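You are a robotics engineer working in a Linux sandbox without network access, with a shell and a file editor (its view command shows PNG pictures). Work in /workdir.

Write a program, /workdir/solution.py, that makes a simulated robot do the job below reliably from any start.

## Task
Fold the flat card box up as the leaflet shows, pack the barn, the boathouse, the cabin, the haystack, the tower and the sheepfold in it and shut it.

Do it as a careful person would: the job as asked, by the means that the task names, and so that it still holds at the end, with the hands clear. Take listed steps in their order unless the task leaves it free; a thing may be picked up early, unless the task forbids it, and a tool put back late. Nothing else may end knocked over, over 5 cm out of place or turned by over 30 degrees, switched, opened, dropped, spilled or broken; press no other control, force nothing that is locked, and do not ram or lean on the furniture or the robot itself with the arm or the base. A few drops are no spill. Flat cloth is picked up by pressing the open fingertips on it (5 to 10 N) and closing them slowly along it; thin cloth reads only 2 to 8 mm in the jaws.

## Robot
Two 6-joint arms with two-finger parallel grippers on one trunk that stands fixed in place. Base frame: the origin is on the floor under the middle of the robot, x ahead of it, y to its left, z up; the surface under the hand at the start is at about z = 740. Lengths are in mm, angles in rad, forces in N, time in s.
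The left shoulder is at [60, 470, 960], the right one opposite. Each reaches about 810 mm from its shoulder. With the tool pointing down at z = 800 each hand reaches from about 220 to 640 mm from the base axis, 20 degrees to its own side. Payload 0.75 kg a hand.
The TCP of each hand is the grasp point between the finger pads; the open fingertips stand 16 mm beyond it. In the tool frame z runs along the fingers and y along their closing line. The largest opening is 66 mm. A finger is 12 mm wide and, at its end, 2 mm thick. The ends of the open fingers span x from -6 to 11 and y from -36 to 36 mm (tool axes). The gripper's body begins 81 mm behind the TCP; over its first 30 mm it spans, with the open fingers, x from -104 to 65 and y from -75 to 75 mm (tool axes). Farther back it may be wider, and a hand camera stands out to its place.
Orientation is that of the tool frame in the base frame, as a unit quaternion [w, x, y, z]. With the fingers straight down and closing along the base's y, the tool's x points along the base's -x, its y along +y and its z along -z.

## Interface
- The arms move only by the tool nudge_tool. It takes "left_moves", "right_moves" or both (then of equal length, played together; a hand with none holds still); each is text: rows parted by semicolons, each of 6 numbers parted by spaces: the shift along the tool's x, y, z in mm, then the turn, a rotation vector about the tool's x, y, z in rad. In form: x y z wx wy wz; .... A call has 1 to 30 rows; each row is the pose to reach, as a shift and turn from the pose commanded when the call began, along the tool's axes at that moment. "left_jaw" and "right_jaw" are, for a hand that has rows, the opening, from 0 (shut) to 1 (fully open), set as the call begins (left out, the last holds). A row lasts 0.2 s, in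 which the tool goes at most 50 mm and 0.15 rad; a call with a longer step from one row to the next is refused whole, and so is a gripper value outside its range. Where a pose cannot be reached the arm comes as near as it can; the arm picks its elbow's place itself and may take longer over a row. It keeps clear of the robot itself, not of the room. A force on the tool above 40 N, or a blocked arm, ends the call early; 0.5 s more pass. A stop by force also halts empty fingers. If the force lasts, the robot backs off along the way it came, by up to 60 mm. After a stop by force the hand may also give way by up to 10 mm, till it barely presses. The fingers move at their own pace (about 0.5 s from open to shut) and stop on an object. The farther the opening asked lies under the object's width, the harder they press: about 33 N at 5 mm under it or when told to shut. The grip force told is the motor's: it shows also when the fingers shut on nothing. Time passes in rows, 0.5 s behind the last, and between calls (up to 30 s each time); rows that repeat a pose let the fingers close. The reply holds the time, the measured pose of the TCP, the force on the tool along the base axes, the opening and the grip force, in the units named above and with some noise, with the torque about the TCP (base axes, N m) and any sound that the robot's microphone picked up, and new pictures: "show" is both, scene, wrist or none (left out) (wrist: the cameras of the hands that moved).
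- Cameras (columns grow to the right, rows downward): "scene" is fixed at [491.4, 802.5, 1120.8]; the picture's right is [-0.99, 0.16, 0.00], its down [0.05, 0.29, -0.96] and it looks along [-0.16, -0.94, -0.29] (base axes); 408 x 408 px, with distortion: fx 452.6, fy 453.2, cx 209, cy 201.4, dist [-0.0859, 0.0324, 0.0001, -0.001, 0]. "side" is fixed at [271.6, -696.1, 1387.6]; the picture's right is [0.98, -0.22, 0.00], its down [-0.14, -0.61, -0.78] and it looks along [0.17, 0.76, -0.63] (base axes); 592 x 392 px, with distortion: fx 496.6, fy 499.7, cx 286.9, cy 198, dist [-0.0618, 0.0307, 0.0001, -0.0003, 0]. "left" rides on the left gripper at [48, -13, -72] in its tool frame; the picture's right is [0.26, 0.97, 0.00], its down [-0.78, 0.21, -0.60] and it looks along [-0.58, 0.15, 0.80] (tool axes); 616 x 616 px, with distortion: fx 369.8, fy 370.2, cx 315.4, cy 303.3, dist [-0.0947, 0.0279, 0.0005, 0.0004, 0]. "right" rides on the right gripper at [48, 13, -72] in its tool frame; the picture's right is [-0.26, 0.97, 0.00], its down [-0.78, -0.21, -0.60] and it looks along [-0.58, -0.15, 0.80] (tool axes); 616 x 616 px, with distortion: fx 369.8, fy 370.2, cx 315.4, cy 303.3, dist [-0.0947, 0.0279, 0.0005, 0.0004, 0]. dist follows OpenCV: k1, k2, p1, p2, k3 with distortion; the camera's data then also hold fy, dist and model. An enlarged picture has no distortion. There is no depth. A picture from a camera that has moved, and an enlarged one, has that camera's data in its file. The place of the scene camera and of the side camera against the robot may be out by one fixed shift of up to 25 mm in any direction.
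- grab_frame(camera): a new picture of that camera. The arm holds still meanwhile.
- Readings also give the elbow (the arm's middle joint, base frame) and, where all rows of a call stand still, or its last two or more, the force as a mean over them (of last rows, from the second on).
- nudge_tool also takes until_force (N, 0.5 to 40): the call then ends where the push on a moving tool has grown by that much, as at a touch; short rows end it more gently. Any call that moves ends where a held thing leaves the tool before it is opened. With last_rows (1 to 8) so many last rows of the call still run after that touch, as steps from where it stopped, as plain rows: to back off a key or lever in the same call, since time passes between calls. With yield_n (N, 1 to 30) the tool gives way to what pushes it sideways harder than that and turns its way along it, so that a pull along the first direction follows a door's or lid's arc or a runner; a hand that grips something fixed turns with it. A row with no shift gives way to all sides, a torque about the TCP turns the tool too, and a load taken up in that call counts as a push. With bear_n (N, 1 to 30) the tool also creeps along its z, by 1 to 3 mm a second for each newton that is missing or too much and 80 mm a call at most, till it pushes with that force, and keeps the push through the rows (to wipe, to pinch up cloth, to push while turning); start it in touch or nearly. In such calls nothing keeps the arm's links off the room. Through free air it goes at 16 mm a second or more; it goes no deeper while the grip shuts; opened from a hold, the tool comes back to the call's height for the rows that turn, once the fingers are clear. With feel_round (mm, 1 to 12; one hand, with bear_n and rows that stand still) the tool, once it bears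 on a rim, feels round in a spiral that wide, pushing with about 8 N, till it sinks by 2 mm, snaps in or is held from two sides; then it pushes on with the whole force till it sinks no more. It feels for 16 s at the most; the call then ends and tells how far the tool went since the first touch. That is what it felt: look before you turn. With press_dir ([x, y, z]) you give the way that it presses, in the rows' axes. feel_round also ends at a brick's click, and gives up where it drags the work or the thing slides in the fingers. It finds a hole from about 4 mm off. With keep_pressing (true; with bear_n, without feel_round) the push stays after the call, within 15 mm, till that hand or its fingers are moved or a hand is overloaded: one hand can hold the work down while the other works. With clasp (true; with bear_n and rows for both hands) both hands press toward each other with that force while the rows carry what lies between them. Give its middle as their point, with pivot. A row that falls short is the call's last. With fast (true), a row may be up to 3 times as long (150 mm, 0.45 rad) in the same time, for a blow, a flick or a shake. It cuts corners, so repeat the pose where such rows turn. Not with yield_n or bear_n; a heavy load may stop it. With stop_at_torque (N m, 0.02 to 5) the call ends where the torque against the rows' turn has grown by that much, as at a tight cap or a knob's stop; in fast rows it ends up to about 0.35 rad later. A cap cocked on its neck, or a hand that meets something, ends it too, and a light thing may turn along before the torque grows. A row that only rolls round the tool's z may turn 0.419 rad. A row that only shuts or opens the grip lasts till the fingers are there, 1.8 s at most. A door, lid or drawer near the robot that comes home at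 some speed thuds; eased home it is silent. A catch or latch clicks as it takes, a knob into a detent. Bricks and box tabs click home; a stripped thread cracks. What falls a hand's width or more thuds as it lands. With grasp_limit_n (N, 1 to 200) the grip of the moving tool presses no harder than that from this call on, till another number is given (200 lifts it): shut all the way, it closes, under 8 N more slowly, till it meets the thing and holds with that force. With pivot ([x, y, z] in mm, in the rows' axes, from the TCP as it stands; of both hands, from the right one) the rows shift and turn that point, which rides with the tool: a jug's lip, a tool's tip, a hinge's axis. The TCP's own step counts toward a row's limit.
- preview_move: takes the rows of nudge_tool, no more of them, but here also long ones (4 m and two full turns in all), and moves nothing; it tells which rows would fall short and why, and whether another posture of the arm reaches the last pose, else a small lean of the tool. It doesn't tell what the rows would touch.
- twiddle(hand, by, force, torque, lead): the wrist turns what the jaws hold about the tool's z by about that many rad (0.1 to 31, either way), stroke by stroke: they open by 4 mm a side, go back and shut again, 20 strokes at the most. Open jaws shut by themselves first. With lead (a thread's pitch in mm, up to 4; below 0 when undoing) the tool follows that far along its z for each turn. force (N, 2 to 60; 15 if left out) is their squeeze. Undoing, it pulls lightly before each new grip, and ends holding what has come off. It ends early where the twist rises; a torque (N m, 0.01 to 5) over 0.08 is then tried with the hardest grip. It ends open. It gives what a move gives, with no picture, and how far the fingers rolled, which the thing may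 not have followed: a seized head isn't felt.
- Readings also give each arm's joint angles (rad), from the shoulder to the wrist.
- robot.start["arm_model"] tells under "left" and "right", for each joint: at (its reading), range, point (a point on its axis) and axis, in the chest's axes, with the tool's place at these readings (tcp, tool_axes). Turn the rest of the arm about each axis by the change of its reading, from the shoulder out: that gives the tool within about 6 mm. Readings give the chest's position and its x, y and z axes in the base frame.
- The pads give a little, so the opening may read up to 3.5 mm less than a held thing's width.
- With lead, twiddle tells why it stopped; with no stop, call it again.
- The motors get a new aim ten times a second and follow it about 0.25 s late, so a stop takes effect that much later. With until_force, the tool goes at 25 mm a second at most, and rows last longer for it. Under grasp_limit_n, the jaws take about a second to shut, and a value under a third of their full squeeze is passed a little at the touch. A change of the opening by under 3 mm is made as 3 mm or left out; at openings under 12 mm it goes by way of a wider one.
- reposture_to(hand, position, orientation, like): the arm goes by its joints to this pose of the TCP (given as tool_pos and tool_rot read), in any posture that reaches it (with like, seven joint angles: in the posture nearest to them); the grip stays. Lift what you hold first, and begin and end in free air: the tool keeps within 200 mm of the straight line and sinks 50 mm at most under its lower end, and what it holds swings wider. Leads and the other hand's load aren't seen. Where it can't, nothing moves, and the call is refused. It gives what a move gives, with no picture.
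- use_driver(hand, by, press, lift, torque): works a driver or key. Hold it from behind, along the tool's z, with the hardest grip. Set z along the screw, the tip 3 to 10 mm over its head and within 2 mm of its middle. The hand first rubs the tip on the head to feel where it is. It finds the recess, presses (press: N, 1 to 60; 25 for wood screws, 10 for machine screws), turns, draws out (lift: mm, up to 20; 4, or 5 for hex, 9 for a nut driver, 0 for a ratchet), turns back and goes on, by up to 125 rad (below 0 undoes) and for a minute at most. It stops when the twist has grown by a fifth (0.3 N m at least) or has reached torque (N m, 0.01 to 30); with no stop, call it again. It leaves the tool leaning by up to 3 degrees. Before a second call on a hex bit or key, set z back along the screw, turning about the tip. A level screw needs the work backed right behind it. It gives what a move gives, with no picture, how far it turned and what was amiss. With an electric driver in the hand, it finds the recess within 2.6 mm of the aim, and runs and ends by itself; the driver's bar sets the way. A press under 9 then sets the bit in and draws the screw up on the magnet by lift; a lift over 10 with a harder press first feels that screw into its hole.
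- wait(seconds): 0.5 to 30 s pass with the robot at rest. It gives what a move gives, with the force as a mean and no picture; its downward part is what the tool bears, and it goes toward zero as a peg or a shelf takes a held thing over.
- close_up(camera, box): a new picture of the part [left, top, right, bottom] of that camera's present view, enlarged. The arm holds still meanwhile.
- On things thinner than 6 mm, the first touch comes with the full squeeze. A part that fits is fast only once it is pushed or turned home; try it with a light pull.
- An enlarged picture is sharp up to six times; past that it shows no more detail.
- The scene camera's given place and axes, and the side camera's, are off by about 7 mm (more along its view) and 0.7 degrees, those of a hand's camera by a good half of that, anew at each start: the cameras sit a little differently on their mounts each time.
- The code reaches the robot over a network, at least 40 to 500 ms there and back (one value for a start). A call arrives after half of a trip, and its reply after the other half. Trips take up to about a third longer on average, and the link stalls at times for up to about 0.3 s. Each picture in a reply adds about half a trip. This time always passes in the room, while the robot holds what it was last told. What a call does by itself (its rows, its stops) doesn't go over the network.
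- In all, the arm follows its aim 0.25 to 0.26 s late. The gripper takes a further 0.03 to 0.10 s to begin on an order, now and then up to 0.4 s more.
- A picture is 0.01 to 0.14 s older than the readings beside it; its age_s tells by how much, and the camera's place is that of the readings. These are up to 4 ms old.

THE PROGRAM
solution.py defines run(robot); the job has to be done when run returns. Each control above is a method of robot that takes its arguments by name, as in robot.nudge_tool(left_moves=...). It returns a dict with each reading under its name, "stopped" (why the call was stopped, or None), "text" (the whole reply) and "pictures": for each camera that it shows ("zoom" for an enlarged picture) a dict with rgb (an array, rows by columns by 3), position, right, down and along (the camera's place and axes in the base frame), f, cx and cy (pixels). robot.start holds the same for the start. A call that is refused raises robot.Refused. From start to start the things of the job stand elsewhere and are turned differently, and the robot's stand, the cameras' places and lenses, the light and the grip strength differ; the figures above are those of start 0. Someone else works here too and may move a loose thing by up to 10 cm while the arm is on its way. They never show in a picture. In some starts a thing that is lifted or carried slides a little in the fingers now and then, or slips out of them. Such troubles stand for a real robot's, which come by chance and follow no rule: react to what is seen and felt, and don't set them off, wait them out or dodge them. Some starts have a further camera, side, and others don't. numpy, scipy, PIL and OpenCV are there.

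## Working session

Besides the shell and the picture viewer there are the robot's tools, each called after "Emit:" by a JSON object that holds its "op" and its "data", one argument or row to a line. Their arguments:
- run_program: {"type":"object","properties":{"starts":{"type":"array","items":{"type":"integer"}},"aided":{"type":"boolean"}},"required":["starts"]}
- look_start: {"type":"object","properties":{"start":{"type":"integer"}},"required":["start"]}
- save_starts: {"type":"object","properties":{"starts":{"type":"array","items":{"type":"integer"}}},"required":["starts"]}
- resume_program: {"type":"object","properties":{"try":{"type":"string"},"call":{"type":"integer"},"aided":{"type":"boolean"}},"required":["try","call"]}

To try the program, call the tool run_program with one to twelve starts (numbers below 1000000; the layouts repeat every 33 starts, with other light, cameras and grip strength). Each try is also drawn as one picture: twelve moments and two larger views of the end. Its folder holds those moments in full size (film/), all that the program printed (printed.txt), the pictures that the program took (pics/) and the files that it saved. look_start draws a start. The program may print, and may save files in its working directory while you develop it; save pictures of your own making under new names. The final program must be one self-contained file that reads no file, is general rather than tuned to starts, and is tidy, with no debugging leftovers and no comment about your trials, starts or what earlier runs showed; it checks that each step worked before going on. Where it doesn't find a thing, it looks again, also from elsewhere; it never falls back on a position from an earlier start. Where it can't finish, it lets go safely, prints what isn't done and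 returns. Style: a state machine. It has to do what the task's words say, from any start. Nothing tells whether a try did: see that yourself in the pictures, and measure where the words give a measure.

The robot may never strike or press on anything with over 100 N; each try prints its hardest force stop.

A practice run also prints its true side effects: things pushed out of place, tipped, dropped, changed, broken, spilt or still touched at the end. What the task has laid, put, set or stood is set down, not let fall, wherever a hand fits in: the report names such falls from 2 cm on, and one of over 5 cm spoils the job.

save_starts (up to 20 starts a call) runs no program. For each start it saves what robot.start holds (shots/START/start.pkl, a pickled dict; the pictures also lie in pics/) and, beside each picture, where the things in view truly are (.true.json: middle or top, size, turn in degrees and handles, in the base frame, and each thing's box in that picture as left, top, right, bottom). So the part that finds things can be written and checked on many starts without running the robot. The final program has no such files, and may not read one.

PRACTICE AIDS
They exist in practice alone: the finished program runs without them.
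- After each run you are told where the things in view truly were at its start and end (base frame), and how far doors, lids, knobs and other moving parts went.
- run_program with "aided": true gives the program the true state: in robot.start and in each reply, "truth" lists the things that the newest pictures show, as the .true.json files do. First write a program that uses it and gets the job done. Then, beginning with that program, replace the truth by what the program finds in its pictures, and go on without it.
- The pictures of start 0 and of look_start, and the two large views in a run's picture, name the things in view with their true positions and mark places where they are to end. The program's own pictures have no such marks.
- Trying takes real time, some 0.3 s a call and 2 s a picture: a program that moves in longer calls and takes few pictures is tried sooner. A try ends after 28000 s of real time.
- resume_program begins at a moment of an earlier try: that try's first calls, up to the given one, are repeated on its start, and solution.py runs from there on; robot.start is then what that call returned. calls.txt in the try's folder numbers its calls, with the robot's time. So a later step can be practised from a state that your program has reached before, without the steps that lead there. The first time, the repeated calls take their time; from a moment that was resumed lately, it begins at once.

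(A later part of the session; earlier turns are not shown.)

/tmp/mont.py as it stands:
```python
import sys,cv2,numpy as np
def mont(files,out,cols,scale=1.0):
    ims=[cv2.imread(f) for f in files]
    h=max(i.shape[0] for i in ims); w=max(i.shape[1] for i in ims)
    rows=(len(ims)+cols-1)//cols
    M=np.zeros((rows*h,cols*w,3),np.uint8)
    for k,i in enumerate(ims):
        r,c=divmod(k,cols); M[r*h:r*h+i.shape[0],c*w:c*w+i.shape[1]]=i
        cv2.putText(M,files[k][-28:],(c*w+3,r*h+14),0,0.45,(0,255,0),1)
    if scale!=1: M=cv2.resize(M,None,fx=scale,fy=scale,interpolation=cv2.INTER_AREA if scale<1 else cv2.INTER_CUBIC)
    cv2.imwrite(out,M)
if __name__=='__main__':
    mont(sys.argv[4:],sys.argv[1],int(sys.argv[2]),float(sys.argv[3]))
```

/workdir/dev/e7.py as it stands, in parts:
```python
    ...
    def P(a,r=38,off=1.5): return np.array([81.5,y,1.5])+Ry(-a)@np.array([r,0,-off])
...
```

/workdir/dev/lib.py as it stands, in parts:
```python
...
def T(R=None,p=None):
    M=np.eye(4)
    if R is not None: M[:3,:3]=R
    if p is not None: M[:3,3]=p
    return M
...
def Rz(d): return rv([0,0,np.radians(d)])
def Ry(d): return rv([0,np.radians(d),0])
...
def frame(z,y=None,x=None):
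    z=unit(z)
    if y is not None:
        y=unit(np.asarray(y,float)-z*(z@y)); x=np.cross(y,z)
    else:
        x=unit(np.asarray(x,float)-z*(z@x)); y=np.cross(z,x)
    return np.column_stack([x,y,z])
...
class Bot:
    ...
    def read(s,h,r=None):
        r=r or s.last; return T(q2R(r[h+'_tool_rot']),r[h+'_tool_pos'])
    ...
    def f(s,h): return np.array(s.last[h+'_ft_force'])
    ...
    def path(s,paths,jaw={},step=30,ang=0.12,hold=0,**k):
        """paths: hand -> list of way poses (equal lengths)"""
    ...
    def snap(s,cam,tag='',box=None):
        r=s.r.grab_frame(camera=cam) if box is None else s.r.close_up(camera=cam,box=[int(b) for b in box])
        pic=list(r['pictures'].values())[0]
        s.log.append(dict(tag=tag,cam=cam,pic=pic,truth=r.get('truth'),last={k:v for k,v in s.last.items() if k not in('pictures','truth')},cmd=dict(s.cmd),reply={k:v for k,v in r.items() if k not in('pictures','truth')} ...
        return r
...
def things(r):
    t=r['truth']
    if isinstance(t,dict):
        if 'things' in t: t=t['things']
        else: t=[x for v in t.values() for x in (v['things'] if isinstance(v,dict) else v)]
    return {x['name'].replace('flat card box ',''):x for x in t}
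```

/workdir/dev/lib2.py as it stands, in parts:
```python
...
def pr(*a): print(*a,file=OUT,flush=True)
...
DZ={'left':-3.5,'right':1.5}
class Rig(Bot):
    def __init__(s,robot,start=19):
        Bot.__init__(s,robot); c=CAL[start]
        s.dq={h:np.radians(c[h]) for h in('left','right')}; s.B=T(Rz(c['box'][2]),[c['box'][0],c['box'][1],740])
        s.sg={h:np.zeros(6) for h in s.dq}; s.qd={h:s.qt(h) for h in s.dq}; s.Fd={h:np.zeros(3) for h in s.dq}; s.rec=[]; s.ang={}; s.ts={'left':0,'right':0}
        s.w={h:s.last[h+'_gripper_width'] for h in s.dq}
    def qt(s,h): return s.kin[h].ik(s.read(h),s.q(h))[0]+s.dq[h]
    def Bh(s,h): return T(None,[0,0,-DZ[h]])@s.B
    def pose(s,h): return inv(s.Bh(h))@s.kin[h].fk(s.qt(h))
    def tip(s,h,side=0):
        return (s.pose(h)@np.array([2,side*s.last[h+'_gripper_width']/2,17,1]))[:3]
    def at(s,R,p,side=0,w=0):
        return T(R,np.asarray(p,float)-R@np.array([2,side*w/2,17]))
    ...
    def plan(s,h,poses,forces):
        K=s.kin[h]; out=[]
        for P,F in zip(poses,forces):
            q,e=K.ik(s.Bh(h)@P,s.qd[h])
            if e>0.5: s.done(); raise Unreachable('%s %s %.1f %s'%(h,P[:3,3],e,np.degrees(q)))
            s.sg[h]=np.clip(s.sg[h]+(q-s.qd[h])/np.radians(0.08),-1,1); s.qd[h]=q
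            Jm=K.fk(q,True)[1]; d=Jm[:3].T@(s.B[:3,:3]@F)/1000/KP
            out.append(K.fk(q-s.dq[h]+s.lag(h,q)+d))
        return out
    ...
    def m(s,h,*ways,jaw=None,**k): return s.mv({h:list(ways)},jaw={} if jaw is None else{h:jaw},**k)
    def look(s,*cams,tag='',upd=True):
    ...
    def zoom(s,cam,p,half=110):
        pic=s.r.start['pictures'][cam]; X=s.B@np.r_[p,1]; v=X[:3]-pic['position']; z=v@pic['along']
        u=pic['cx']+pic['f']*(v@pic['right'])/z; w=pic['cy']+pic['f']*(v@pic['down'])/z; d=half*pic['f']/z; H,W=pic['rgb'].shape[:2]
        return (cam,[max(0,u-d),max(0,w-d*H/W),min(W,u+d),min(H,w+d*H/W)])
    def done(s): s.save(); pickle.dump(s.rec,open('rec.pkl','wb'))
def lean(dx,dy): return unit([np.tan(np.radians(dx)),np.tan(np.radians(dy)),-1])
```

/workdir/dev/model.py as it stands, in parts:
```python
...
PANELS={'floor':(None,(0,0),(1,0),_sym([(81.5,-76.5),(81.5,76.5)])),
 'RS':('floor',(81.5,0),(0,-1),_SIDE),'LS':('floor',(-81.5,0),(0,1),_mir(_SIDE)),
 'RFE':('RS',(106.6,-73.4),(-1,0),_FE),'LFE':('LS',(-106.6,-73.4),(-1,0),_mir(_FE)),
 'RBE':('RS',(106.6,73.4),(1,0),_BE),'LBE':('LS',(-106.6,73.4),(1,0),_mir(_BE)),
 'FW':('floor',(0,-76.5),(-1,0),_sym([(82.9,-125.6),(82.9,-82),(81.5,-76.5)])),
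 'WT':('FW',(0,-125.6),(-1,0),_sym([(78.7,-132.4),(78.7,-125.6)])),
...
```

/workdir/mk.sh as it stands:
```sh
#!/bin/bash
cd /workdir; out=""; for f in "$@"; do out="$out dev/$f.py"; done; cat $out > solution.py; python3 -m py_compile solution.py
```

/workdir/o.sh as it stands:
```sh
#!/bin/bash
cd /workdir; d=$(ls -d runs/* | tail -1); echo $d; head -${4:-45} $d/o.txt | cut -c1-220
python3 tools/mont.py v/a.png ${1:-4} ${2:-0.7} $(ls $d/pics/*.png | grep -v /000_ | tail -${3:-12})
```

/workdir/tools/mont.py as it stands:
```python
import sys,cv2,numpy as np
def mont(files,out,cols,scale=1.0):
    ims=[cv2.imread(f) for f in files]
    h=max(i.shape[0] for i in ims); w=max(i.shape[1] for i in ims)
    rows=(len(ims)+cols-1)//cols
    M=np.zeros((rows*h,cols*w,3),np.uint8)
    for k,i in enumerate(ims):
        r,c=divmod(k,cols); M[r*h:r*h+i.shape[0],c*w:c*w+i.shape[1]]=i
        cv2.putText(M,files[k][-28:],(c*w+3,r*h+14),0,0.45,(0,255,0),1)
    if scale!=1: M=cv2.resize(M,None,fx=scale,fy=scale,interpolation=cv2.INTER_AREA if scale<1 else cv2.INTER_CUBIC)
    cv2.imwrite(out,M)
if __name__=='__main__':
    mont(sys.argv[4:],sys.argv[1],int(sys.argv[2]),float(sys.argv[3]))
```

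```bash
cd /workdir && ./o.sh 4 0.5 12
```

```text
runs/016_start19
drag  | box [340.7 -84.8] 1.6 z 741.0 t 0 | L [-3.2 -9.8  5.2] [ 3.3  8.8 18.8] R [ 37.5 -50.  224.3] [-0.3 -0.5 -0.5]
tilt 15 18 8
edge  | box [335.7 -85.4] 1.1 z 741.0 t 0 | L [-4.2 12.6  5. ] [-3.2  7.5 25.1] R [134.  -43.9   1.9] [ 9.1  1.3 10.6]
a20  | box [335.7 -85.6] 1.0 z 741.0 t 0 | L [-4.3 12.7  5.1] [-3.1  5.7 24.3] R [111.9 -40.    7.6] [ 5.3  3.7 -1.9]
rel  | box [335.7 -85.6] 1.0 z 741.0 t 0 | L [-4.3 12.6  5.1] [-2.6  6.2 24.7] R [140.8 -44.9  49.2] [-0.1 -0.3 -2. ]
tilt 15 18 8
edge  | box [335.5 -86.1] 1.0 z 741.0 t 0 | L [-4.1 12.8  5.1] [-3.5  6.4 25.9] R [130.  -45.    1.2] [11.   0.5  9. ]
a20  | box [334.1 -87.1] 0.6 z 741.0 t 0 | L [-4.2 12.8  5. ] [-2.1  3.8 24.1] R [113.7 -36.9   8. ] [ 5.   3.8 -2.7]
rel  | box [334.2 -87.4] 0.4 z 741.0 t 0 | L [-4.4 13.1  5. ] [-2.4  4.1 24.7] R [141.  -44.8  48.4] [-1.  -1.1 -2. ]
tilt 15 18 8
edge  | box [334.2 -87.4] 0.4 z 741.0 t 0 | L [-4.3 12.9  5. ] [-3.7  4.3 25.2] R [129.6 -44.4   0.7] [8.9 0.7 5.3]
a20 RS=14 | box [332.5 -88.5] -0.3 z 741.0 t 0 | L [-4.  13.1  5. ] [-3.9  3.3 24.6] R [128.5 -44.4  12.7] [15.9  4.1 -3.8]
a45 RS=5 | box [331.2 -89.3] -1.0 z 741.0 t 0 | L [-4.1 13.4  5. ] [-2.6  1.6 22. ] R [105.1 -38.9  23.7] [ 5.4  4.2 -1.3]
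a60 RS=5 | box [331.2 -89.4] -1.0 z 741.0 t 0 | L [-4.  13.5  5. ] [-3.5  3.2 23.7] R [ 94.9 -41.   29.4] [ 4.7  4.6 -1.5]
push90 RS=5 | box [331.4 -89.4] -1.0 z 741.0 t 0 | L [-4.2 13.5  5. ] [-3.4  1.9 23. ] R [ 75.6 -41.3  37.7] [ 4.5  3.7 -1.3]
rel RS=5 | box [331.4 -89.5] -1.0 z 741.0 t 0 | L [-4.1 13.5  5. ] [-4.2  2.3 24. ] R [104.8 -44.9  30.5] [-4.5 -3.5  0.4]
push110 RS=5 | box [331.4 -89.7] -1.0 z 741.0 t 0 | L [-4.2 13.6  5. ] [-3.3  2.5 23.3] R [ 63.1 -42.7  33.9] [ 5.4  3.7 -1.6]
rel RS=5 | box [331.4 -89.7] -1.0 z 741.0 t 0 | L [-4.1 13.6  5. ] [-2.8  1.6 23.7] R [ 93.8 -46.   36.1] [-4.9 -2.9  0.1]
push125 RS=5 | box [331.4 -89.7] -1.0 z 741.0 t 0 | L [-4.1 13.6  5. ] [-3.1  0.9 23.4] R [ 54.4 -43.8  28.5] [ 4.   3.7 -2. ]
rel RS=5 | box [331.4 -89.7] -1.0 z 741.0 t 0 | L [-4.1 13.5  5. ] [-2.2  2.9 24.2] R [ 84.6 -45.5  39.1] [-5.4 -3.2  1.1]
push140 RS=5 | box [331.4 -89.7] -1.0 z 741.0 t 0 | L [-3.9 13.5  5. ] [-3.2  1.  23.8] R [ 47.9 -44.7  21.9] [ 3.5  3.6 -1.3]
rel RS=5 | box [331.4 -89.7] -1.0 z 741.0 t 0 | L [-3.9 13.5  5. ] [-2.4  1.6 23.5] R [ 73.9 -45.9  38.7] [-4.5 -4.3  1.5]
wait RS=5 | box [331.8 -89.7] -0.8 z 741.0 t 0 | L [-3.9 13.3  4.9] [-2.   1.  23.3] R [ 75.1 -46.1  37.4] [-1.5 -0.4 -0.1]
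```

View /workdir/v/a.png

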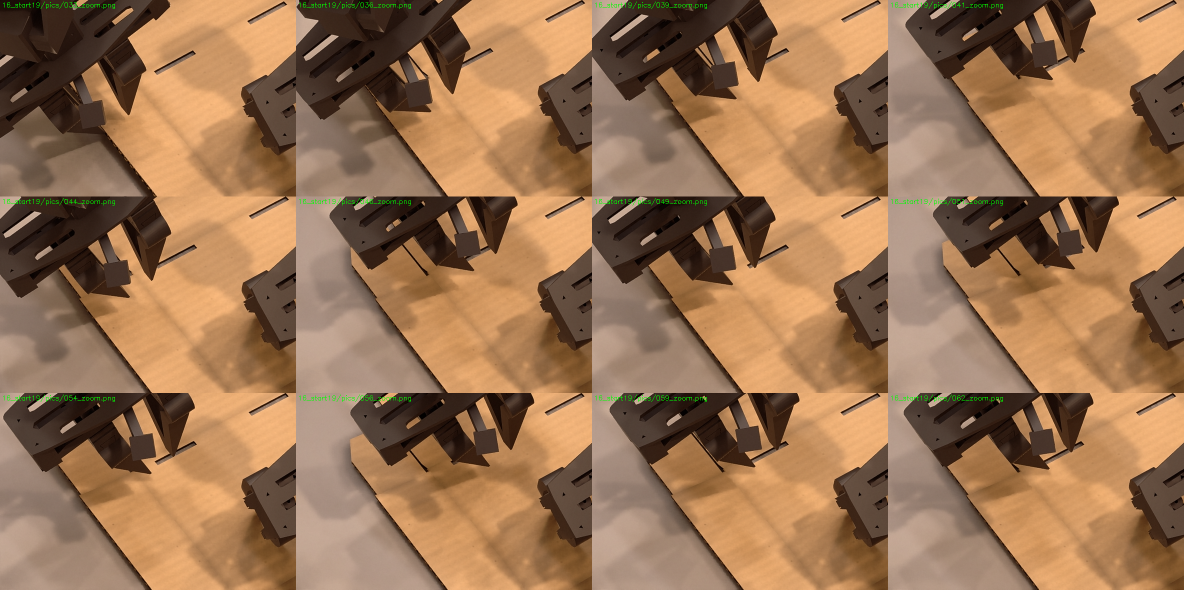

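```bash
cd /workdir && cat > dev/e8.py <<'E'
def run(robot):
    b=Rig(robot); b.ts['right']=1
    RL=frame(lean(0,-35),y=[1,0,0]); 
    if RL[1,0]<0: RL=RL@Rz(180)
    b.m('left',b.at(RL,[0,20,120]),b.at(RL,[0,-10,10]),jaw=66); b.m('left',(b.at(RL,[0,-10,3]),[0,0,-12]),step=4)
    b.m('left',(b.at(RL,[-70,-60,3]),[0,0,-12]),step=8); b.look('side',tag='drag'); b.m('left',b.at(RL,[0,-10,25])); b.m('left',b.at(RL,[0,-20,12]),(b.at(RL,[0,-20,4]),[0,0,-21]),(b.at(RL,[0,-20,4]),[6,0,-21]),step=4)
    Z=b.zoom('side',[110,-45,10],70); W=20
    def st(tag):
        th=things(b.snap(*Z[:1],'',Z[1])); a=th['right side']['now']; t=b.tip('right',1)
        return a,'%s %.1f f%.0f h%.1f'%(tag,a,b.f('right')[0],t[2]-(1.5+49*np.sin(np.radians(a))-1.5*np.cos(np.radians(a))))
    for tilt,P,t2 in((15,18,15),(5,28,5),(5,28,35),(15,28,40),(30,28,30),(10,28,10)):
        R=lambda t:frame(lean(-t,0),y=[1,0,0]); y=-45; F=11; RR=R(tilt); o=[]
        b.m('right',b.at(RR,[142,y,30],1,W),b.at(RR,[138,y,8],1,W),jaw=W)
        b.m('right',(b.at(RR,[135,y,0],1,W),[0,0,-3]),(b.at(RR,[131,y,0],1,W),[-1,0,-3]),(b.at(RR,[130,y,0],1,W),[-1,0,-P]),(b.at(RR,[130,y,0],1,W),[-F,0,-P]),step=3)
        b.look(Z,tag='edge %d %d %d'%(tilt,P,t2))
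        w=[]
        for a,t in((2,tilt),(5,tilt),(10,(tilt+t2)/2),(15,t2)):
            u=Ry(-a)[:,0]; w.append((b.at(R(t),np.array([81.5,y,0])+48.5*u,1,W),-F*u))
        b.m('right',*w,step=3); a,s=st('lift'); o.append(s)
        for f in(6,3,0,-3,-6):
            if a<3: break
            b.m('right',(w[-1][0],-f*u)); a,s=st('F%d'%f); o.append(s)
        pr('  ',' | '.join(o))
        b.m('right',b.at(R(t2),[145,y,15],1,W),b.at(RR,[145,y,30],1,W))
    b.look(Z,tag='end')
    b.done()
E
./mk.sh lib model lib2 e8
```

```text
(no output)
```

Emit:
{"op": "run_program", "data": {
  "starts": [19],
  "aided": true
}}

```text
start 19: the program crashed; ended at 59 s after 25 calls; force stops 0; side effects: post box is still touched; post box right side is still touched; picture: runs/017_start19/film.png
truly, at the start (base frame, mm): flat card box middle [369.0, -51.0, 741.0], turned 2.0 degrees; barn middle [539.0, -30.0, 752.0], turned 32.0 degrees; flat card box inside top [369.0, -49.0, 743.0], turned 2.0 degrees; boathouse middle [575.0, 189.0, 752.0], turned -65.0 degrees; cabin middle [493.0, -312.0, 751.0], turned 58.0 degrees; haystack middle [578.0, 82.0, 752.0], turned -3.0 degrees; tower middle [577.0, -117.0, 751.0], turned 35.0 degrees; sheepfold middle [568.0, 28.0, 748.0], turned -149.0 degrees; flat card box wall top middle [373.0, -180.0, 741.0], turned to -0.0 degrees (shut 90.0, open 0.0); flat card box front wall middle [372.0, -152.0, 741.0], turned to -0.0 degrees (shut 90.0, open 0.0); flat card box inner wall middle [373.0, -208.0, 741.0], turned to 0.0 degrees (shut 90.0, open 0.0); flat card box right front ear middle [478.0, -150.0, 741.0], turned to -0.0 degrees (shut 90.0, open 0.0); flat card box left front ear middle [266.0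, -156.0, 741.0], turned to -0.0 degrees (shut 90.0, open 0.0); flat card box lid middle [363.0, 146.0, 741.0], turned to 0.0 degrees (shut 90.0, open 0.0); flat card box left lid wing middle [267.0, 147.0, 741.0], turned to 0.0 degrees (shut 90.0, open 0.0); flat card box back wall middle [366.0, 50.0, 741.0], turned to -0.0 degrees (shut 90.0, open 0.0)
truly, at the end (base frame, mm): flat card box middle [319.0, -98.0, 741.0], turned 0.0 degrees; barn middle [539.0, -30.0, 752.0], turned 32.0 degrees; flat card box inside top [319.0, -96.0, 743.0], turned 0.0 degrees; boathouse middle [575.0, 189.0, 752.0], turned -65.0 degrees; cabin middle [493.0, -312.0, 751.0], turned 58.0 degrees; haystack middle [578.0, 82.0, 752.0], turned -3.0 degrees; tower middle [577.0, -117.0, 751.0], turned 35.0 degrees; sheepfold middle [568.0, 28.0, 748.0], turned -149.0 degrees; flat card box right side middle [425.0, -99.0, 741.0], turned to -0.0 degrees (shut 90.0, open 0.0); flat card box right front ear middle [424.0, -201.0, 742.0], turned to 0.0 degrees (shut 90.0, open 0.0); flat card box front wall middle [318.0, -199.0, 742.0], turned to 0.0 degrees (shut 90.0, open 0.0); flat card box left side middle [213.0, -98.0, 742.0], turned to 0.0 degrees (shut 90.0, open 0.0); flat card box back wall middle [319.0, 3.0, 741.0], turned to 0.0 degrees (shut 90.0, open 0.0); flat card box wall top middle [318.0, -227.0, 742.0], turned to -0.0 degrees (shut 90.0, open 0.0); flat card box left front ear middle [212.0, -200.0, 742.0], turned to 0.0 degrees (shut 90.0, open 0.0); flat card box inner wall middle [318.0, -255.0, 742.0], turned to -0.0 degrees (shut 90.0, open 0.0)
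truly, parts that move: flat card box wall top turns from 90 (shut) to 0 (open) degrees: -0 at the start, -0 to -0 on the way, -0 at the end; flat card box front wall turns from 90 (shut) to 0 (open) degrees: -0 at the start, -0 to -0 on the way, 0 at the end; flat card box inner wall turns from 90 (shut) to 0 (open) degrees: 0 at the start, 0 to 0 on the way, -0 at the end; flat card box right front ear turns from 90 (shut) to 0 (open) degrees: -0 at the start, -0 to -0 on the way, 0 at the end; flat card box left front ear turns from 90 (shut) to 0 (open) degrees: -0 at the start, -0 to -0 on the way, 0 at the end; flat card box lid turns from 90 (shut) to 0 (open) degrees: 0 at the start, 0 to 0 on the way, 0 at the end; flat card box left lid wing turns from 90 (shut) to 0 (open) degrees: 0 at the start, 0 to 0 on the way, 0 at the end; flat card box back wall turns from 90 (shut) to 0 (open) degrees: -0 at the start, -0 to -0 on the way, 0 at the end
Traceback (most recent call last):
  File "solution.py", line 223, in run
    b.m('right',*w,step=3); a,s=st('lift'); o.append(s)
    ~~~^^^^^^^^^^^^^^^^^^^
  File "solution.py", line 184, in m
    def m(s,h,*ways,jaw=None,**k): return s.mv({h:list(ways)},jaw={} if jaw is None else{h:jaw},**k)
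                                          ~~~~^^^^^^^^^^^^^^^^^^^^^^^^^^^^^^^^^^^^^^^^^^^^^^^^^^^^^^
  File "solution.py", line 179, in mv
    r=s.path({h:s.plan(h,seq[h],fs[h]) for h in hs},jaw={h:j/66 for h,j in jaw.items()},step=48,ang=0.145,hold=hold,**k)
                ~~~~~~^^^^^^^^^^^^^^^^
  File "solution.py", line 163, in plan
    if e>0.5: s.done(); raise Unreachable('%s %s %.1f %s'%(h,P[:3,3],e,np.degrees(q)))
                        ^^^^^^^^^^^^^^^^^^^^^^^^^^^^^^^^^^^^^^^^^^^^^^^^^^^^^^^^^^^^^^
<run_path>.Unreachable: right [129.9 -47.   32.2] 11.9 [ 32.7  72.3  29.3  19.2 107.9 124.1]
```

```bash
cd /workdir && ./o.sh 4 0.5 12
```

```text
runs/017_start19
drag  | box [322.8 -97.6] 0.4 z 741.0 t 0 | L [-5.  -9.   5.1] [ 3.4  8.1 18.8] R [ 56.5 -36.6 224.3] [-0.3 -0.5 -0.5]
edge 15 18 15  | box [319.1 -97.2] 0.0 z 741.0 t 0 | L [  4.7 -19.2   5. ] [-9.1  5.4 27.4] R [132.2 -44.    0.3] [12.4  1.1 11.3]
   lift 12.0 f19 h0.1 | F6 13.7 f13 h0.3 | F3 0.1 f9 h12.4
edge 5 28 5  | box [319.1 -97.7] -0.0 z 741.0 t 0 | L [  4.6 -19.1   4.9] [-9.3  4.8 28.4] R [129.8 -44.4   0.8] [23.3  7.5 13. ]
   lift -0.0 f2 h9.3
edge 5 28 35  | box [318.7 -98.4] -0.3 z 741.0 t 0 | L [  4.9 -19.2   5.1] [-9.   4.5 28.2] R [130.  -44.5   0.7] [20.6  6.3 15.5]
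```

```bash
cd /workdir && python3 -c "
import pickle,numpy as np
s=pickle.load(open('shots/19/start.pkl','rb'))
print(np.degrees(np.array(s['arm_model']['right']['range'])).round(0).tolist())"
cat > dev/e9.py <<'E'
def run(robot):
    b=Rig(robot); b.ts['right']=1
    RL=frame(lean(0,-35),y=[1,0,0]); 
    if RL[1,0]<0: RL=RL@Rz(180)
    b.m('left',b.at(RL,[0,20,120]),b.at(RL,[0,-10,10]),jaw=66); b.m('left',(b.at(RL,[0,-10,3]),[0,0,-12]),step=4)
    b.m('left',(b.at(RL,[-70,-60,3]),[0,0,-12]),step=8); b.look('side',tag='drag'); b.m('left',b.at(RL,[0,-10,25])); b.m('left',b.at(RL,[0,-20,12]),(b.at(RL,[0,-20,4]),[0,0,-21]),(b.at(RL,[0,-20,4]),[6,0,-21]),step=4)
    Z=b.zoom('side',[110,-45,10],70); W=66; b.look(Z)
    def st(tag):
        b.snap('right',tag,[365,150,470,255]); pr(tag,b.tip('right',1),b.f('right'))
    R=lambda t:frame(lean(-t,0),y=[1,0,0]); y=-45; RR=R(15)
    b.m('right',b.at(RR,[142,y,30],1,W),b.at(RR,[138,y,8],1,W),jaw=W); st('air')
    b.m('right',(b.at(RR,[135,y,0],1,W),[0,0,-3]),step=3); st('touch')
    b.m('right',(b.at(RR,[135,y,0],1,W),[0,0,-25]),step=3); st('press25')
    b.m('right',(b.at(RR,[135,y,0],1,W),[0,0,5]),(b.at(RR,[130,y,0],1,W),[-2,0,5]),step=3); st('edge2')
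    for f in(6,10,14,18):
        b.m('right',(b.at(RR,[130,y,0],1,W),[-f,0,5]),step=3); st('edge%d'%f)
    b.look(Z,tag='end')
    b.done()
E
./mk.sh lib model lib2 e9
```

```text
[[-175.0, 175.0], [-104.0, 70.0], [0.0, 0.0], [2.0, 178.0], [-175.0, 175.0], [-105.0, 126.0], [-175.0, 175.0]]
```

Emit:
{"op": "run_program", "data": {
  "starts": [19],
  "aided": true
}}

```text
start 19: the program ran to its end; ended at 41 s after 24 calls; force stops 0; side effects: post box is still touched; picture: runs/018_start19/film.png
truly, at the start (base frame, mm): flat card box middle [369.0, -51.0, 741.0], turned 2.0 degrees; barn middle [539.0, -30.0, 752.0], turned 32.0 degrees; flat card box inside top [369.0, -49.0, 743.0], turned 2.0 degrees; boathouse middle [575.0, 189.0, 752.0], turned -65.0 degrees; cabin middle [493.0, -312.0, 751.0], turned 58.0 degrees; haystack middle [578.0, 82.0, 752.0], turned -3.0 degrees; tower middle [577.0, -117.0, 751.0], turned 35.0 degrees; sheepfold middle [568.0, 28.0, 748.0], turned -149.0 degrees; flat card box wall top middle [373.0, -180.0, 741.0], turned to -0.0 degrees (shut 90.0, open 0.0); flat card box front wall middle [372.0, -152.0, 741.0], turned to -0.0 degrees (shut 90.0, open 0.0); flat card box inner wall middle [373.0, -208.0, 741.0], turned to 0.0 degrees (shut 90.0, open 0.0); flat card box right front ear middle [478.0, -150.0, 741.0], turned to -0.0 degrees (shut 90.0, open 0.0); flat card box left front ear middle [266.0, -156.0, 741.0], turned to -0.0 degrees (shut 90.0, open 0.0); flat card box lid middle [363.0, 146.0, 741.0], turned to 0.0 degrees (shut 90.0, open 0.0); flat card box left lid wing middle [267.0, 147.0, 741.0], turned to 0.0 degrees (shut 90.0, open 0.0); flat card box back wall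 middle [366.0, 50.0, 741.0], turned to -0.0 degrees (shut 90.0, open 0.0)
truly, at the end (base frame, mm): flat card box middle [319.0, -97.0, 741.0], turned 0.0 degrees; barn middle [539.0, -30.0, 752.0], turned 32.0 degrees; flat card box inside top [319.0, -95.0, 743.0], turned 0.0 degrees; boathouse middle [575.0, 189.0, 752.0], turned -65.0 degrees; cabin middle [493.0, -312.0, 751.0], turned 58.0 degrees; haystack middle [578.0, 82.0, 752.0], turned -3.0 degrees; tower middle [577.0, -117.0, 751.0], turned 35.0 degrees; sheepfold middle [568.0, 28.0, 748.0], turned -149.0 degrees; flat card box right side middle [425.0, -96.0, 741.0], turned to -0.0 degrees (shut 90.0, open 0.0); flat card box right front ear middle [425.0, -199.0, 742.0], turned to 0.0 degrees (shut 90.0, open 0.0); flat card box front wall middle [319.0, -198.0, 742.0], turned to 0.0 degrees (shut 90.0, open 0.0); flat card box left side middle [213.0, -97.0, 742.0], turned to 0.0 degrees (shut 90.0, open 0.0); flat card box back wall middle [319.0, 5.0, 741.0], turned to 0.0 degrees (shut 90.0, open 0.0); flat card box wall top middle [319.0, -226.0, 742.0], turned to 0.0 degrees (shut 90.0, open 0.0); flat card box right back ear middle [425.0, 4.0, 742.0], turned to 0.0 degrees (shut 90.0, open 0.0); flat card box left front ear middle [213.0, -199.0, 742.0], turned to 0.0 degrees (shut 90.0, open 0.0)
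truly, parts that move: flat card box wall top turns from 90 (shut) to 0 (open) degrees: -0 at the start, -0 to -0 on the way, 0 at the end; flat card box front wall turns from 90 (shut) to 0 (open) degrees: -0 at the start, -0 to -0 on the way, 0 at the end; flat card box inner wall turns from 90 (shut) to 0 (open) degrees: 0 at the start, 0 to 0 on the way, 0 at the end; flat card box right front ear turns from 90 (shut) to 0 (open) degrees: -0 at the start, -0 to -0 on the way, 0 at the end; flat card box left front ear turns from 90 (shut) to 0 (open) degrees: -0 at the start, -0 to -0 on the way, 0 at the end; flat card box lid turns from 90 (shut) to 0 (open) degrees: 0 at the start, 0 to 0 on the way, 0 at the end; flat card box left lid wing turns from 90 (shut) to 0 (open) degrees: 0 at the start, 0 to 0 on the way, 0 at the end; flat card box back wall turns from 90 (shut) to 0 (open) degrees: -0 at the start, -0 to -0 on the way, 0 at the end
```

```bash
cd /workdir && ./o.sh 4 0.5 9
```

```text
runs/018_start19
drag  | box [322.8 -96.1] 0.6 z 741.0 t 0 | L [-4.3 -9.6  5.2] [ 3.5  8.1 17.8] R [ 56.3 -38.2 224.3] [-0.3 -0.5 -0.5]
  | box [318.2 -96.1] -0.0 z 741.0 t 0 | L [  5.3 -18.7   5.2] [-8.   2.8 22.3] R [ 61.3 -37.7 224.4] [-0.6 -0.8 -0.4]
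air [137.7 -44.8   7.4] [1.5 0.9 1. ]
touch [135.3 -44.9   0.1] [ 1.3  0.  14.6]
press25 [135.4 -44.8  -0.1] [ 3.8  3.  32.3]
edge2 [129.5 -40.    3.6] [ 5.3  4.6 -1.3]
edge6 [123.1 -35.7   3.5] [ 3.1  2.3 -1.6]
edge10 [115.4 -32.8   3.7] [ 0.3  0.2 -1. ]
edge14 [109.7 -28.9   3.5] [ 1.1  0.3 -0.5]
edge18 [102.9 -24.3   3.7] [ 1.3  1.1 -1.1]
end  | box [319.2 -96.6] 0.1 z 741.0 t 0 | L [  5.5 -18.7   5.1] [-8.5  2.9 26.6] R [101.9 -24.    3.7] [ 1.3  1.1 -1.1]
```

View /workdir/v/a.png

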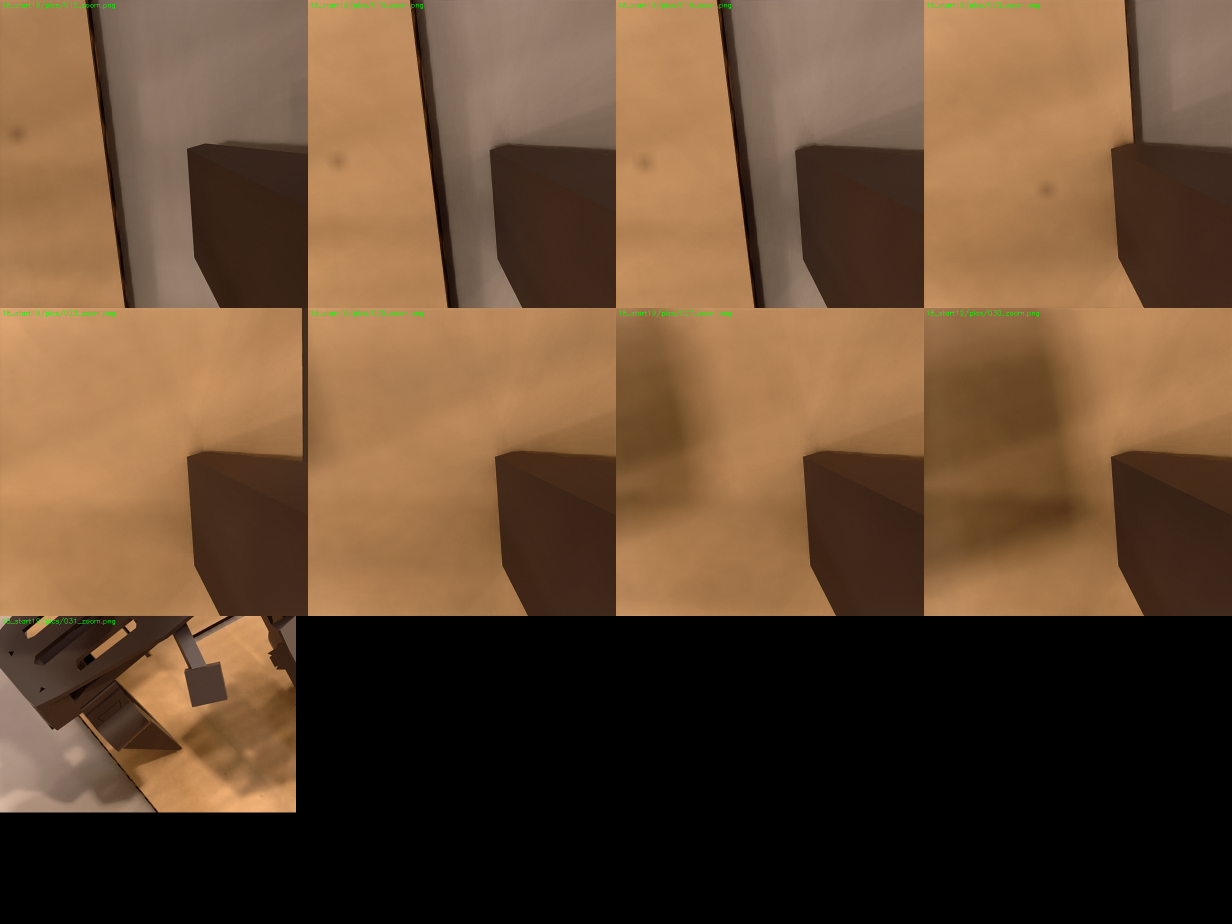

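```bash
cd /workdir && python3 - <<'E'
s=open('dev/lib2.py').read()
s=s.replace("s.sg[h]=np.clip(s.sg[h]+(q-s.qd[h])/np.radians(0.08),-1,1); s.qd[h]=q","s.sg[h]=s.sg[h] if s.frozen else np.clip(s.sg[h]+(q-s.qd[h])/np.radians(0.08),-1,1); s.qd[h]=q")
s=s.replace("class Rig(Bot):\n","class Rig(Bot):\n    frozen=False\n")
open('dev/lib2.py','w').write(s)
E
cat > dev/e10.py <<'E'
def run(robot):
    b=Rig(robot); b.ts['right']=1
    RL=frame(lean(0,-35),y=[1,0,0]); 
    if RL[1,0]<0: RL=RL@Rz(180)
    b.m('left',b.at(RL,[0,20,120]),b.at(RL,[0,-10,10]),jaw=66); b.m('left',(b.at(RL,[0,-10,3]),[0,0,-12]),step=4)
    b.m('left',(b.at(RL,[-70,-60,3]),[0,0,-12]),step=8); b.look('side',tag='drag'); b.m('left',b.at(RL,[0,-10,25])); b.m('left',b.at(RL,[0,-20,12]),(b.at(RL,[0,-20,4]),[0,0,-21]),(b.at(RL,[0,-20,4]),[6,0,-21]),step=4)
    Z=b.zoom('side',[110,-45,10],70); W=66; b.look(Z)
    def st(tag):
        a=things(b.snap('right',tag,[395,160,470,235]))['right side']['now']; t=b.tip('right',1)
        pr(tag,'%.1f'%a,t,b.f('right'),'h%.1f'%(t[2]-(1.5+49*np.sin(np.radians(a))-1.5*np.cos(np.radians(a))))); return a
    R=lambda t:frame(lean(-t,0),y=[1,0,0]); y=-45
    for tilt,F in((15,10),(5,10),(22,10)):
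        RR=R(tilt)
        b.m('right',b.at(RR,[142,y,30],1,W),b.at(RR,[135,y,8],1,W),jaw=W)
        b.m('right',(b.at(RR,[133,y,0],1,W),[0,0,0]),step=3); b.frozen=True
        b.m('right',(b.at(RR,[130,y,0],1,W),[-F,0,0]),step=3); st('edge'); b.frozen=False
        for a in(3,9,15,20,21):
            u=Ry(-a)[:,0]; b.m('right',(b.at(RR,np.array([81.5,y,0])+48.5*u,1,W),-F*u+a/5*Ry(-a)[:,2]),step=3)
            if st('a%d'%a)<1 and a>5: break
        b.m('right',b.at(RR,[145,y,15],1,W),b.at(RR,[145,y,30],1,W))
    b.look(Z,tag='end')
    b.done()
E
./mk.sh lib model lib2 e10
```

```text
(no output)
```

Emit:
{"op": "run_program", "data": {
  "starts": [19],
  "aided": true
}}

```text
start 19: the program ran to its end; ended at 70 s after 53 calls; force stops 0; side effects: post box is still touched; picture: runs/019_start19/film.png
truly, at the start (base frame, mm): flat card box middle [369.0, -51.0, 741.0], turned 2.0 degrees; barn middle [539.0, -30.0, 752.0], turned 32.0 degrees; flat card box inside top [369.0, -49.0, 743.0], turned 2.0 degrees; boathouse middle [575.0, 189.0, 752.0], turned -65.0 degrees; cabin middle [493.0, -312.0, 751.0], turned 58.0 degrees; haystack middle [578.0, 82.0, 752.0], turned -3.0 degrees; tower middle [577.0, -117.0, 751.0], turned 35.0 degrees; sheepfold middle [568.0, 28.0, 748.0], turned -149.0 degrees; flat card box wall top middle [373.0, -180.0, 741.0], turned to -0.0 degrees (shut 90.0, open 0.0); flat card box front wall middle [372.0, -152.0, 741.0], turned to -0.0 degrees (shut 90.0, open 0.0); flat card box inner wall middle [373.0, -208.0, 741.0], turned to 0.0 degrees (shut 90.0, open 0.0); flat card box right front ear middle [478.0, -150.0, 741.0], turned to -0.0 degrees (shut 90.0, open 0.0); flat card box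 left front ear middle [266.0, -156.0, 741.0], turned to -0.0 degrees (shut 90.0, open 0.0); flat card box lid middle [363.0, 146.0, 741.0], turned to 0.0 degrees (shut 90.0, open 0.0); flat card box left lid wing middle [267.0, 147.0, 741.0], turned to 0.0 degrees (shut 90.0, open 0.0); flat card box back wall middle [366.0, 50.0, 741.0], turned to -0.0 degrees (shut 90.0, open 0.0)
truly, at the end (base frame, mm): flat card box middle [320.0, -97.0, 741.0], turned 0.0 degrees; barn middle [539.0, -30.0, 752.0], turned 32.0 degrees; flat card box inside top [320.0, -96.0, 743.0], turned 0.0 degrees; boathouse middle [575.0, 189.0, 752.0], turned -65.0 degrees; cabin middle [493.0, -312.0, 751.0], turned 58.0 degrees; haystack middle [578.0, 82.0, 752.0], turned -3.0 degrees; tower middle [577.0, -117.0, 751.0], turned 35.0 degrees; sheepfold middle [568.0, 28.0, 748.0], turned -149.0 degrees; flat card box right side middle [426.0, -97.0, 748.0], turned to 15.7 degrees (shut 90.0, open 0.0); flat card box right front ear middle [426.0, -199.0, 748.0], turned to 0.0 degrees (shut 90.0, open 0.0); flat card box front wall middle [321.0, -199.0, 742.0], turned to 0.0 degrees (shut 90.0, open 0.0); flat card box left side middle [214.0, -98.0, 742.0], turned to 0.0 degrees (shut 90.0, open 0.0); flat card box back wall middle [320.0, 4.0, 742.0], turned to 0.0 degrees (shut 90.0, open 0.0); flat card box wall top middle [321.0, -226.0, 742.0], turned to -0.0 degrees (shut 90.0, open 0.0); flat card box left front ear middle [215.0, -200.0, 742.0], turned to 0.0 degrees (shut 90.0, open 0.0); flat card box inner wall middle [321.0, -254.0, 742.0], turned to -0.0 degrees (shut 90.0, open 0.0)
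truly, parts that move: flat card box wall top turns from 90 (shut) to 0 (open) degrees: -0 at the start, -0 to -0 on the way, -0 at the end; flat card box front wall turns from 90 (shut) to 0 (open) degrees: -0 at the start, -0 to -0 on the way, 0 at the end; flat card box inner wall turns from 90 (shut) to 0 (open) degrees: 0 at the start, 0 to 0 on the way, -0 at the end; flat card box right front ear turns from 90 (shut) to 0 (open) degrees: -0 at the start, -0 to -0 on the way, 0 at the end; flat card box left front ear turns from 90 (shut) to 0 (open) degrees: -0 at the start, -0 to -0 on the way, 0 at the end; flat card box lid turns from 90 (shut) to 0 (open) degrees: 0 at the start, 0 to 0 on the way, 0 at the end; flat card box left lid wing turns from 90 (shut) to 0 (open) degrees: 0 at the start, 0 to 0 on the way, 0 at the end; flat card box back wall turns from 90 (shut) to 0 (open) degrees: -0 at the start, -0 to -0 on the way, 0 at the end
```

```bash
cd /workdir && ./o.sh 6 0.33 19
```

```text
runs/019_start19
drag  | box [323.9 -96.2] 0.8 z 741.0 t 0 | L [-5.4 -9.4  5.1] [ 3.7  8.6 19.2] R [ 55.2 -38.4 224.3] [-0.3 -0.5 -0.5]
  | box [319.4 -96.4] 0.3 z 741.0 t 0 | L [  4.7 -18.2   5.1] [-8.7  4.4 26. ] R [ 59.9 -37.8 224.4] [-0.6 -0.8 -0.4]
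edge 0.0 [130.7 -43.7   0.2] [13.5  0.3 10.5] h0.2
a3 5.6 [129.9 -43.8   4.6] [16.8  1.9 -2.2] h-0.2
a9 9.9 [129.5 -43.9   8.9] [17.4  2.7 -2.6] h0.4
a15 15.1 [128.7 -44.1  12.4] [17.8  2.6 -3.3] h-0.4
a20 21.7 [127.1 -44.   17.7] [16.2  2.6 -1.8] h-0.5
a21 22.7 [126.6 -44.   19.2] [16.4  2.1 -1.2] h0.2
edge 6.3 [130.1 -43.9  -0.1] [13.9  1.9  9.8] h-5.5
a3 12.5 [129.3 -43.9   4.8] [13.7  2.1 -1.4] h-5.8
a9 18.0 [127.8 -44.3   9.4] [13.9  2.3 -1.4] h-5.9
a15 22.5 [126.7 -44.1  13. ] [14.6  2.3 -1.9] h-5.9
a20 27.5 [125.1 -44.1  17. ] [14.8  1.2 -1.7] h-5.8
a21 29.1 [124.6 -44.2  18.1] [13.2  1.7 -0.9] h-5.9
edge 12.3 [130.  -43.2   0.6] [ 8.7 -2.4 10.6] h-9.8
a3 17.4 [121.7 -39.8   0.8] [11.1  2.9 -0.9] h-13.9
a9 22.6 [119.7 -40.1   4.5] [ 9.8  2.8 -2.2] h-14.4
a15 27.9 [117.8 -39.6   8.6] [10.6  3.4 -2.8] h-14.5
a20 32.8 [115.9 -39.7  12.4] [11.2  2.7 -2.4] h-14.3
a21 33.6 [115.6 -39.6  12.9] [10.6  2.6 -2.4] h-14.4
end RS=16 | box [320.4 -97.4] 0.3 z 741.0 t 0 | L [  4.8 -18.1   4.9] [-7.7  2.2 26.6] R [143.8 -44.2  27.9] [-0.9 -1.  -2.2]
```

View /workdir/v/a.png

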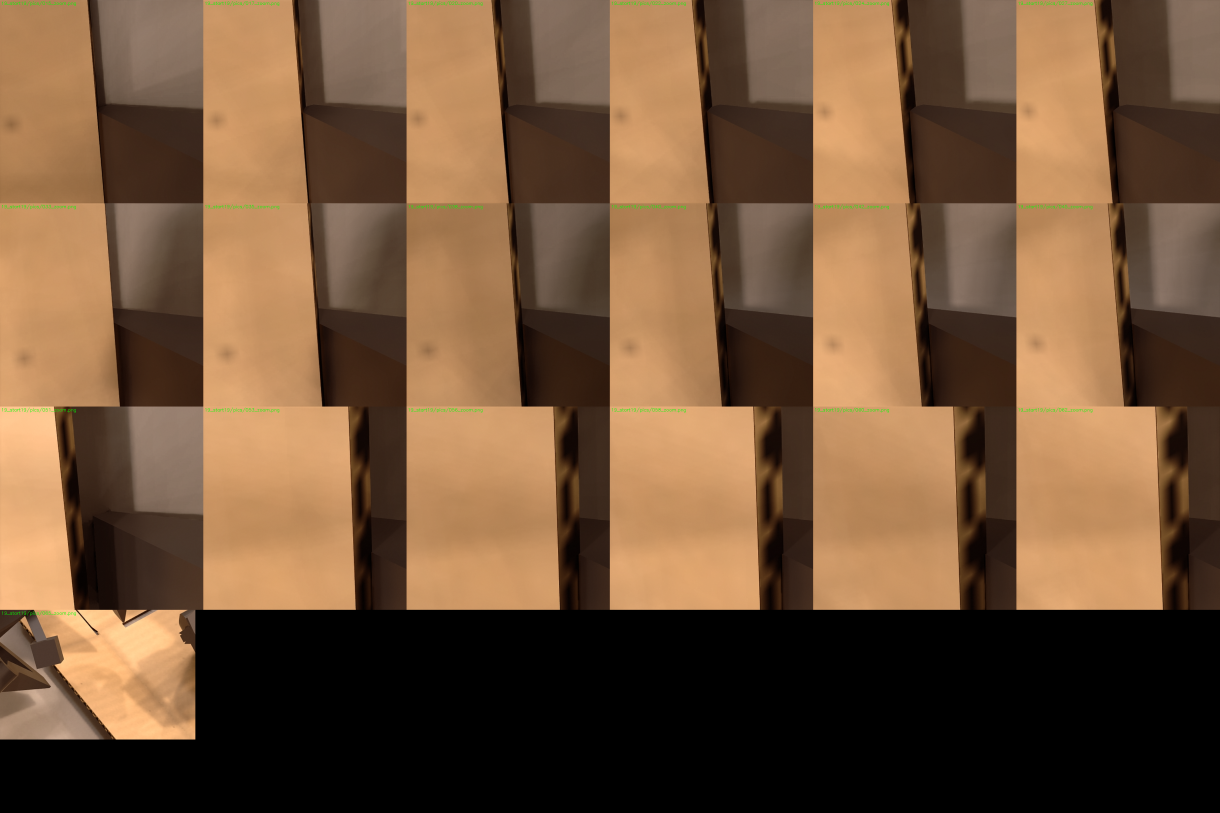

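```bash
cd /workdir
cat tools/common.py | head -60; python3 - <<'E'
import json,glob,numpy as np,cv2,sys
sys.path.insert(0,'tools')
exec(open('dev/lib.py').read()); exec(open('dev/model.py').read())
ims=[]
for s in range(33):
    th={}
    for f in glob.glob(f'shots/{s}/pics/*.true.json'):
        for t in json.load(open(f))['things']: th[t['name']]=t
    im=np.full((200,165,3),255,np.uint8); P=lambda x,y:(int((x-50)/4.4),int((480-y)/4.4))
    b=th['flat card box']; B=T(Rz(b['yaw']),b['centre'])
    for n,(_,_,_,o) in PANELS.items(): cv2.polylines(im,[np.array([P(*(B@[x,y,0,1])[:2]) for x,y in o])],True,(40,90,160))
    for n in('barn','boathouse','cabin','haystack','tower','sheepfold'):
        if n in th: cv2.circle(im,P(*th[n]['centre'][:2]),4,(0,0,220),-1)
    cv2.line(im,P(190,-400),P(190,480),(0,0,0)); cv2.line(im,P(50,0),P(800,0),(200,200,200)); cv2.line(im,P(500,-400),P(500,480),(200,200,200)); cv2.rectangle(im,(0,0),(164,199),(0,0,0))
    cv2.putText(im,'%d: %d,%d,%d'%(s,*b['centre'][:2],b['yaw']),(3,194),0,0.4,(0,0,0)); ims.append(im)
ims+=[ims[0]*0]*3
cv2.imwrite('v/a.png',np.vstack([np.hstack(ims[i:i+9]) for i in range(0,36,9)]))
E
```

```text
import sys; sys.path.insert(0,'/workdir/dev')
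from lib import *
def camT(p): 
    R=np.column_stack([p['right'],p['down'],p['along']]); u,_,vt=np.linalg.svd(R); return T(u@vt,p['position'])
def proj(p,C,X):
    X=np.asarray(X,float); Y=(X-C[:3,3])@C[:3,:3]; x=Y[...,0]/Y[...,2]; y=Y[...,1]/Y[...,2]
    d=p.get('dist'); 
    if d is not None:
        r=np.minimum(x*x+y*y,2.5); k=1+d[0]*r+d[1]*r*r
        x,y=x*k+2*d[2]*x*y+d[3]*(r+2*x*x),y*k+d[2]*(r+2*y*y)+2*d[3]*x*y
    return np.stack([p['f']*x+p['cx'],p.get('fy',p['f'])*y+p['cy']],-1)
def rect(p,C,B,x0,x1,y0,y1,s,z=3):
    xs=np.arange(x0,x1,1/s); ys=np.arange(y1,y0,-1/s); X,Y=np.meshgrid(xs,ys)
    P=np.stack([X,Y,X*0+z],-1)@B[:3,:3].T+B[:3,3]; uv=proj(p,C,P).astype(np.float32)
    return cv2.remap(p['rgb'],uv[...,0],uv[...,1],cv2.INTER_CUBIC)
def plots(series,out='/workdir/v/a.png',W=280,H=240):
    ims=[]
    for x,y in series:
        x=np.asarray(x);y=np.asarray(y); im=np.full((H,W,3),255,np.uint8); x0,x1,y0,y1=min(x.min(),0),max(x.max(),0),min(y.min(),0),max(y.max(),0)
        u=lambda a:int(15+(a-x0)/(x1-x0+1e-9)*(W-30)); v=lambda a:int(H-20-(a-y0)/(y1-y0+1e-9)*(H-40))
        cv2.line(im,(u(0),0),(u(0),H),(200,200,200)); cv2.line(im,(0,v(0)),(W,v(0)),(200,200,200))
        for a,b in zip(x,y): cv2.circle(im,(u(a),v(b)),1,(200,0,0),-1)
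        cv2.putText(im,'x %.2f..%.2f y %.2f..%.2f'%(x0,x1,y0,y1),(3,12),0,0.42,(0,0,0)); cv2.rectangle(im,(0,0),(W,H),0); ims.append(im)
    cv2.imwrite(out,np.hstack(ims))
```

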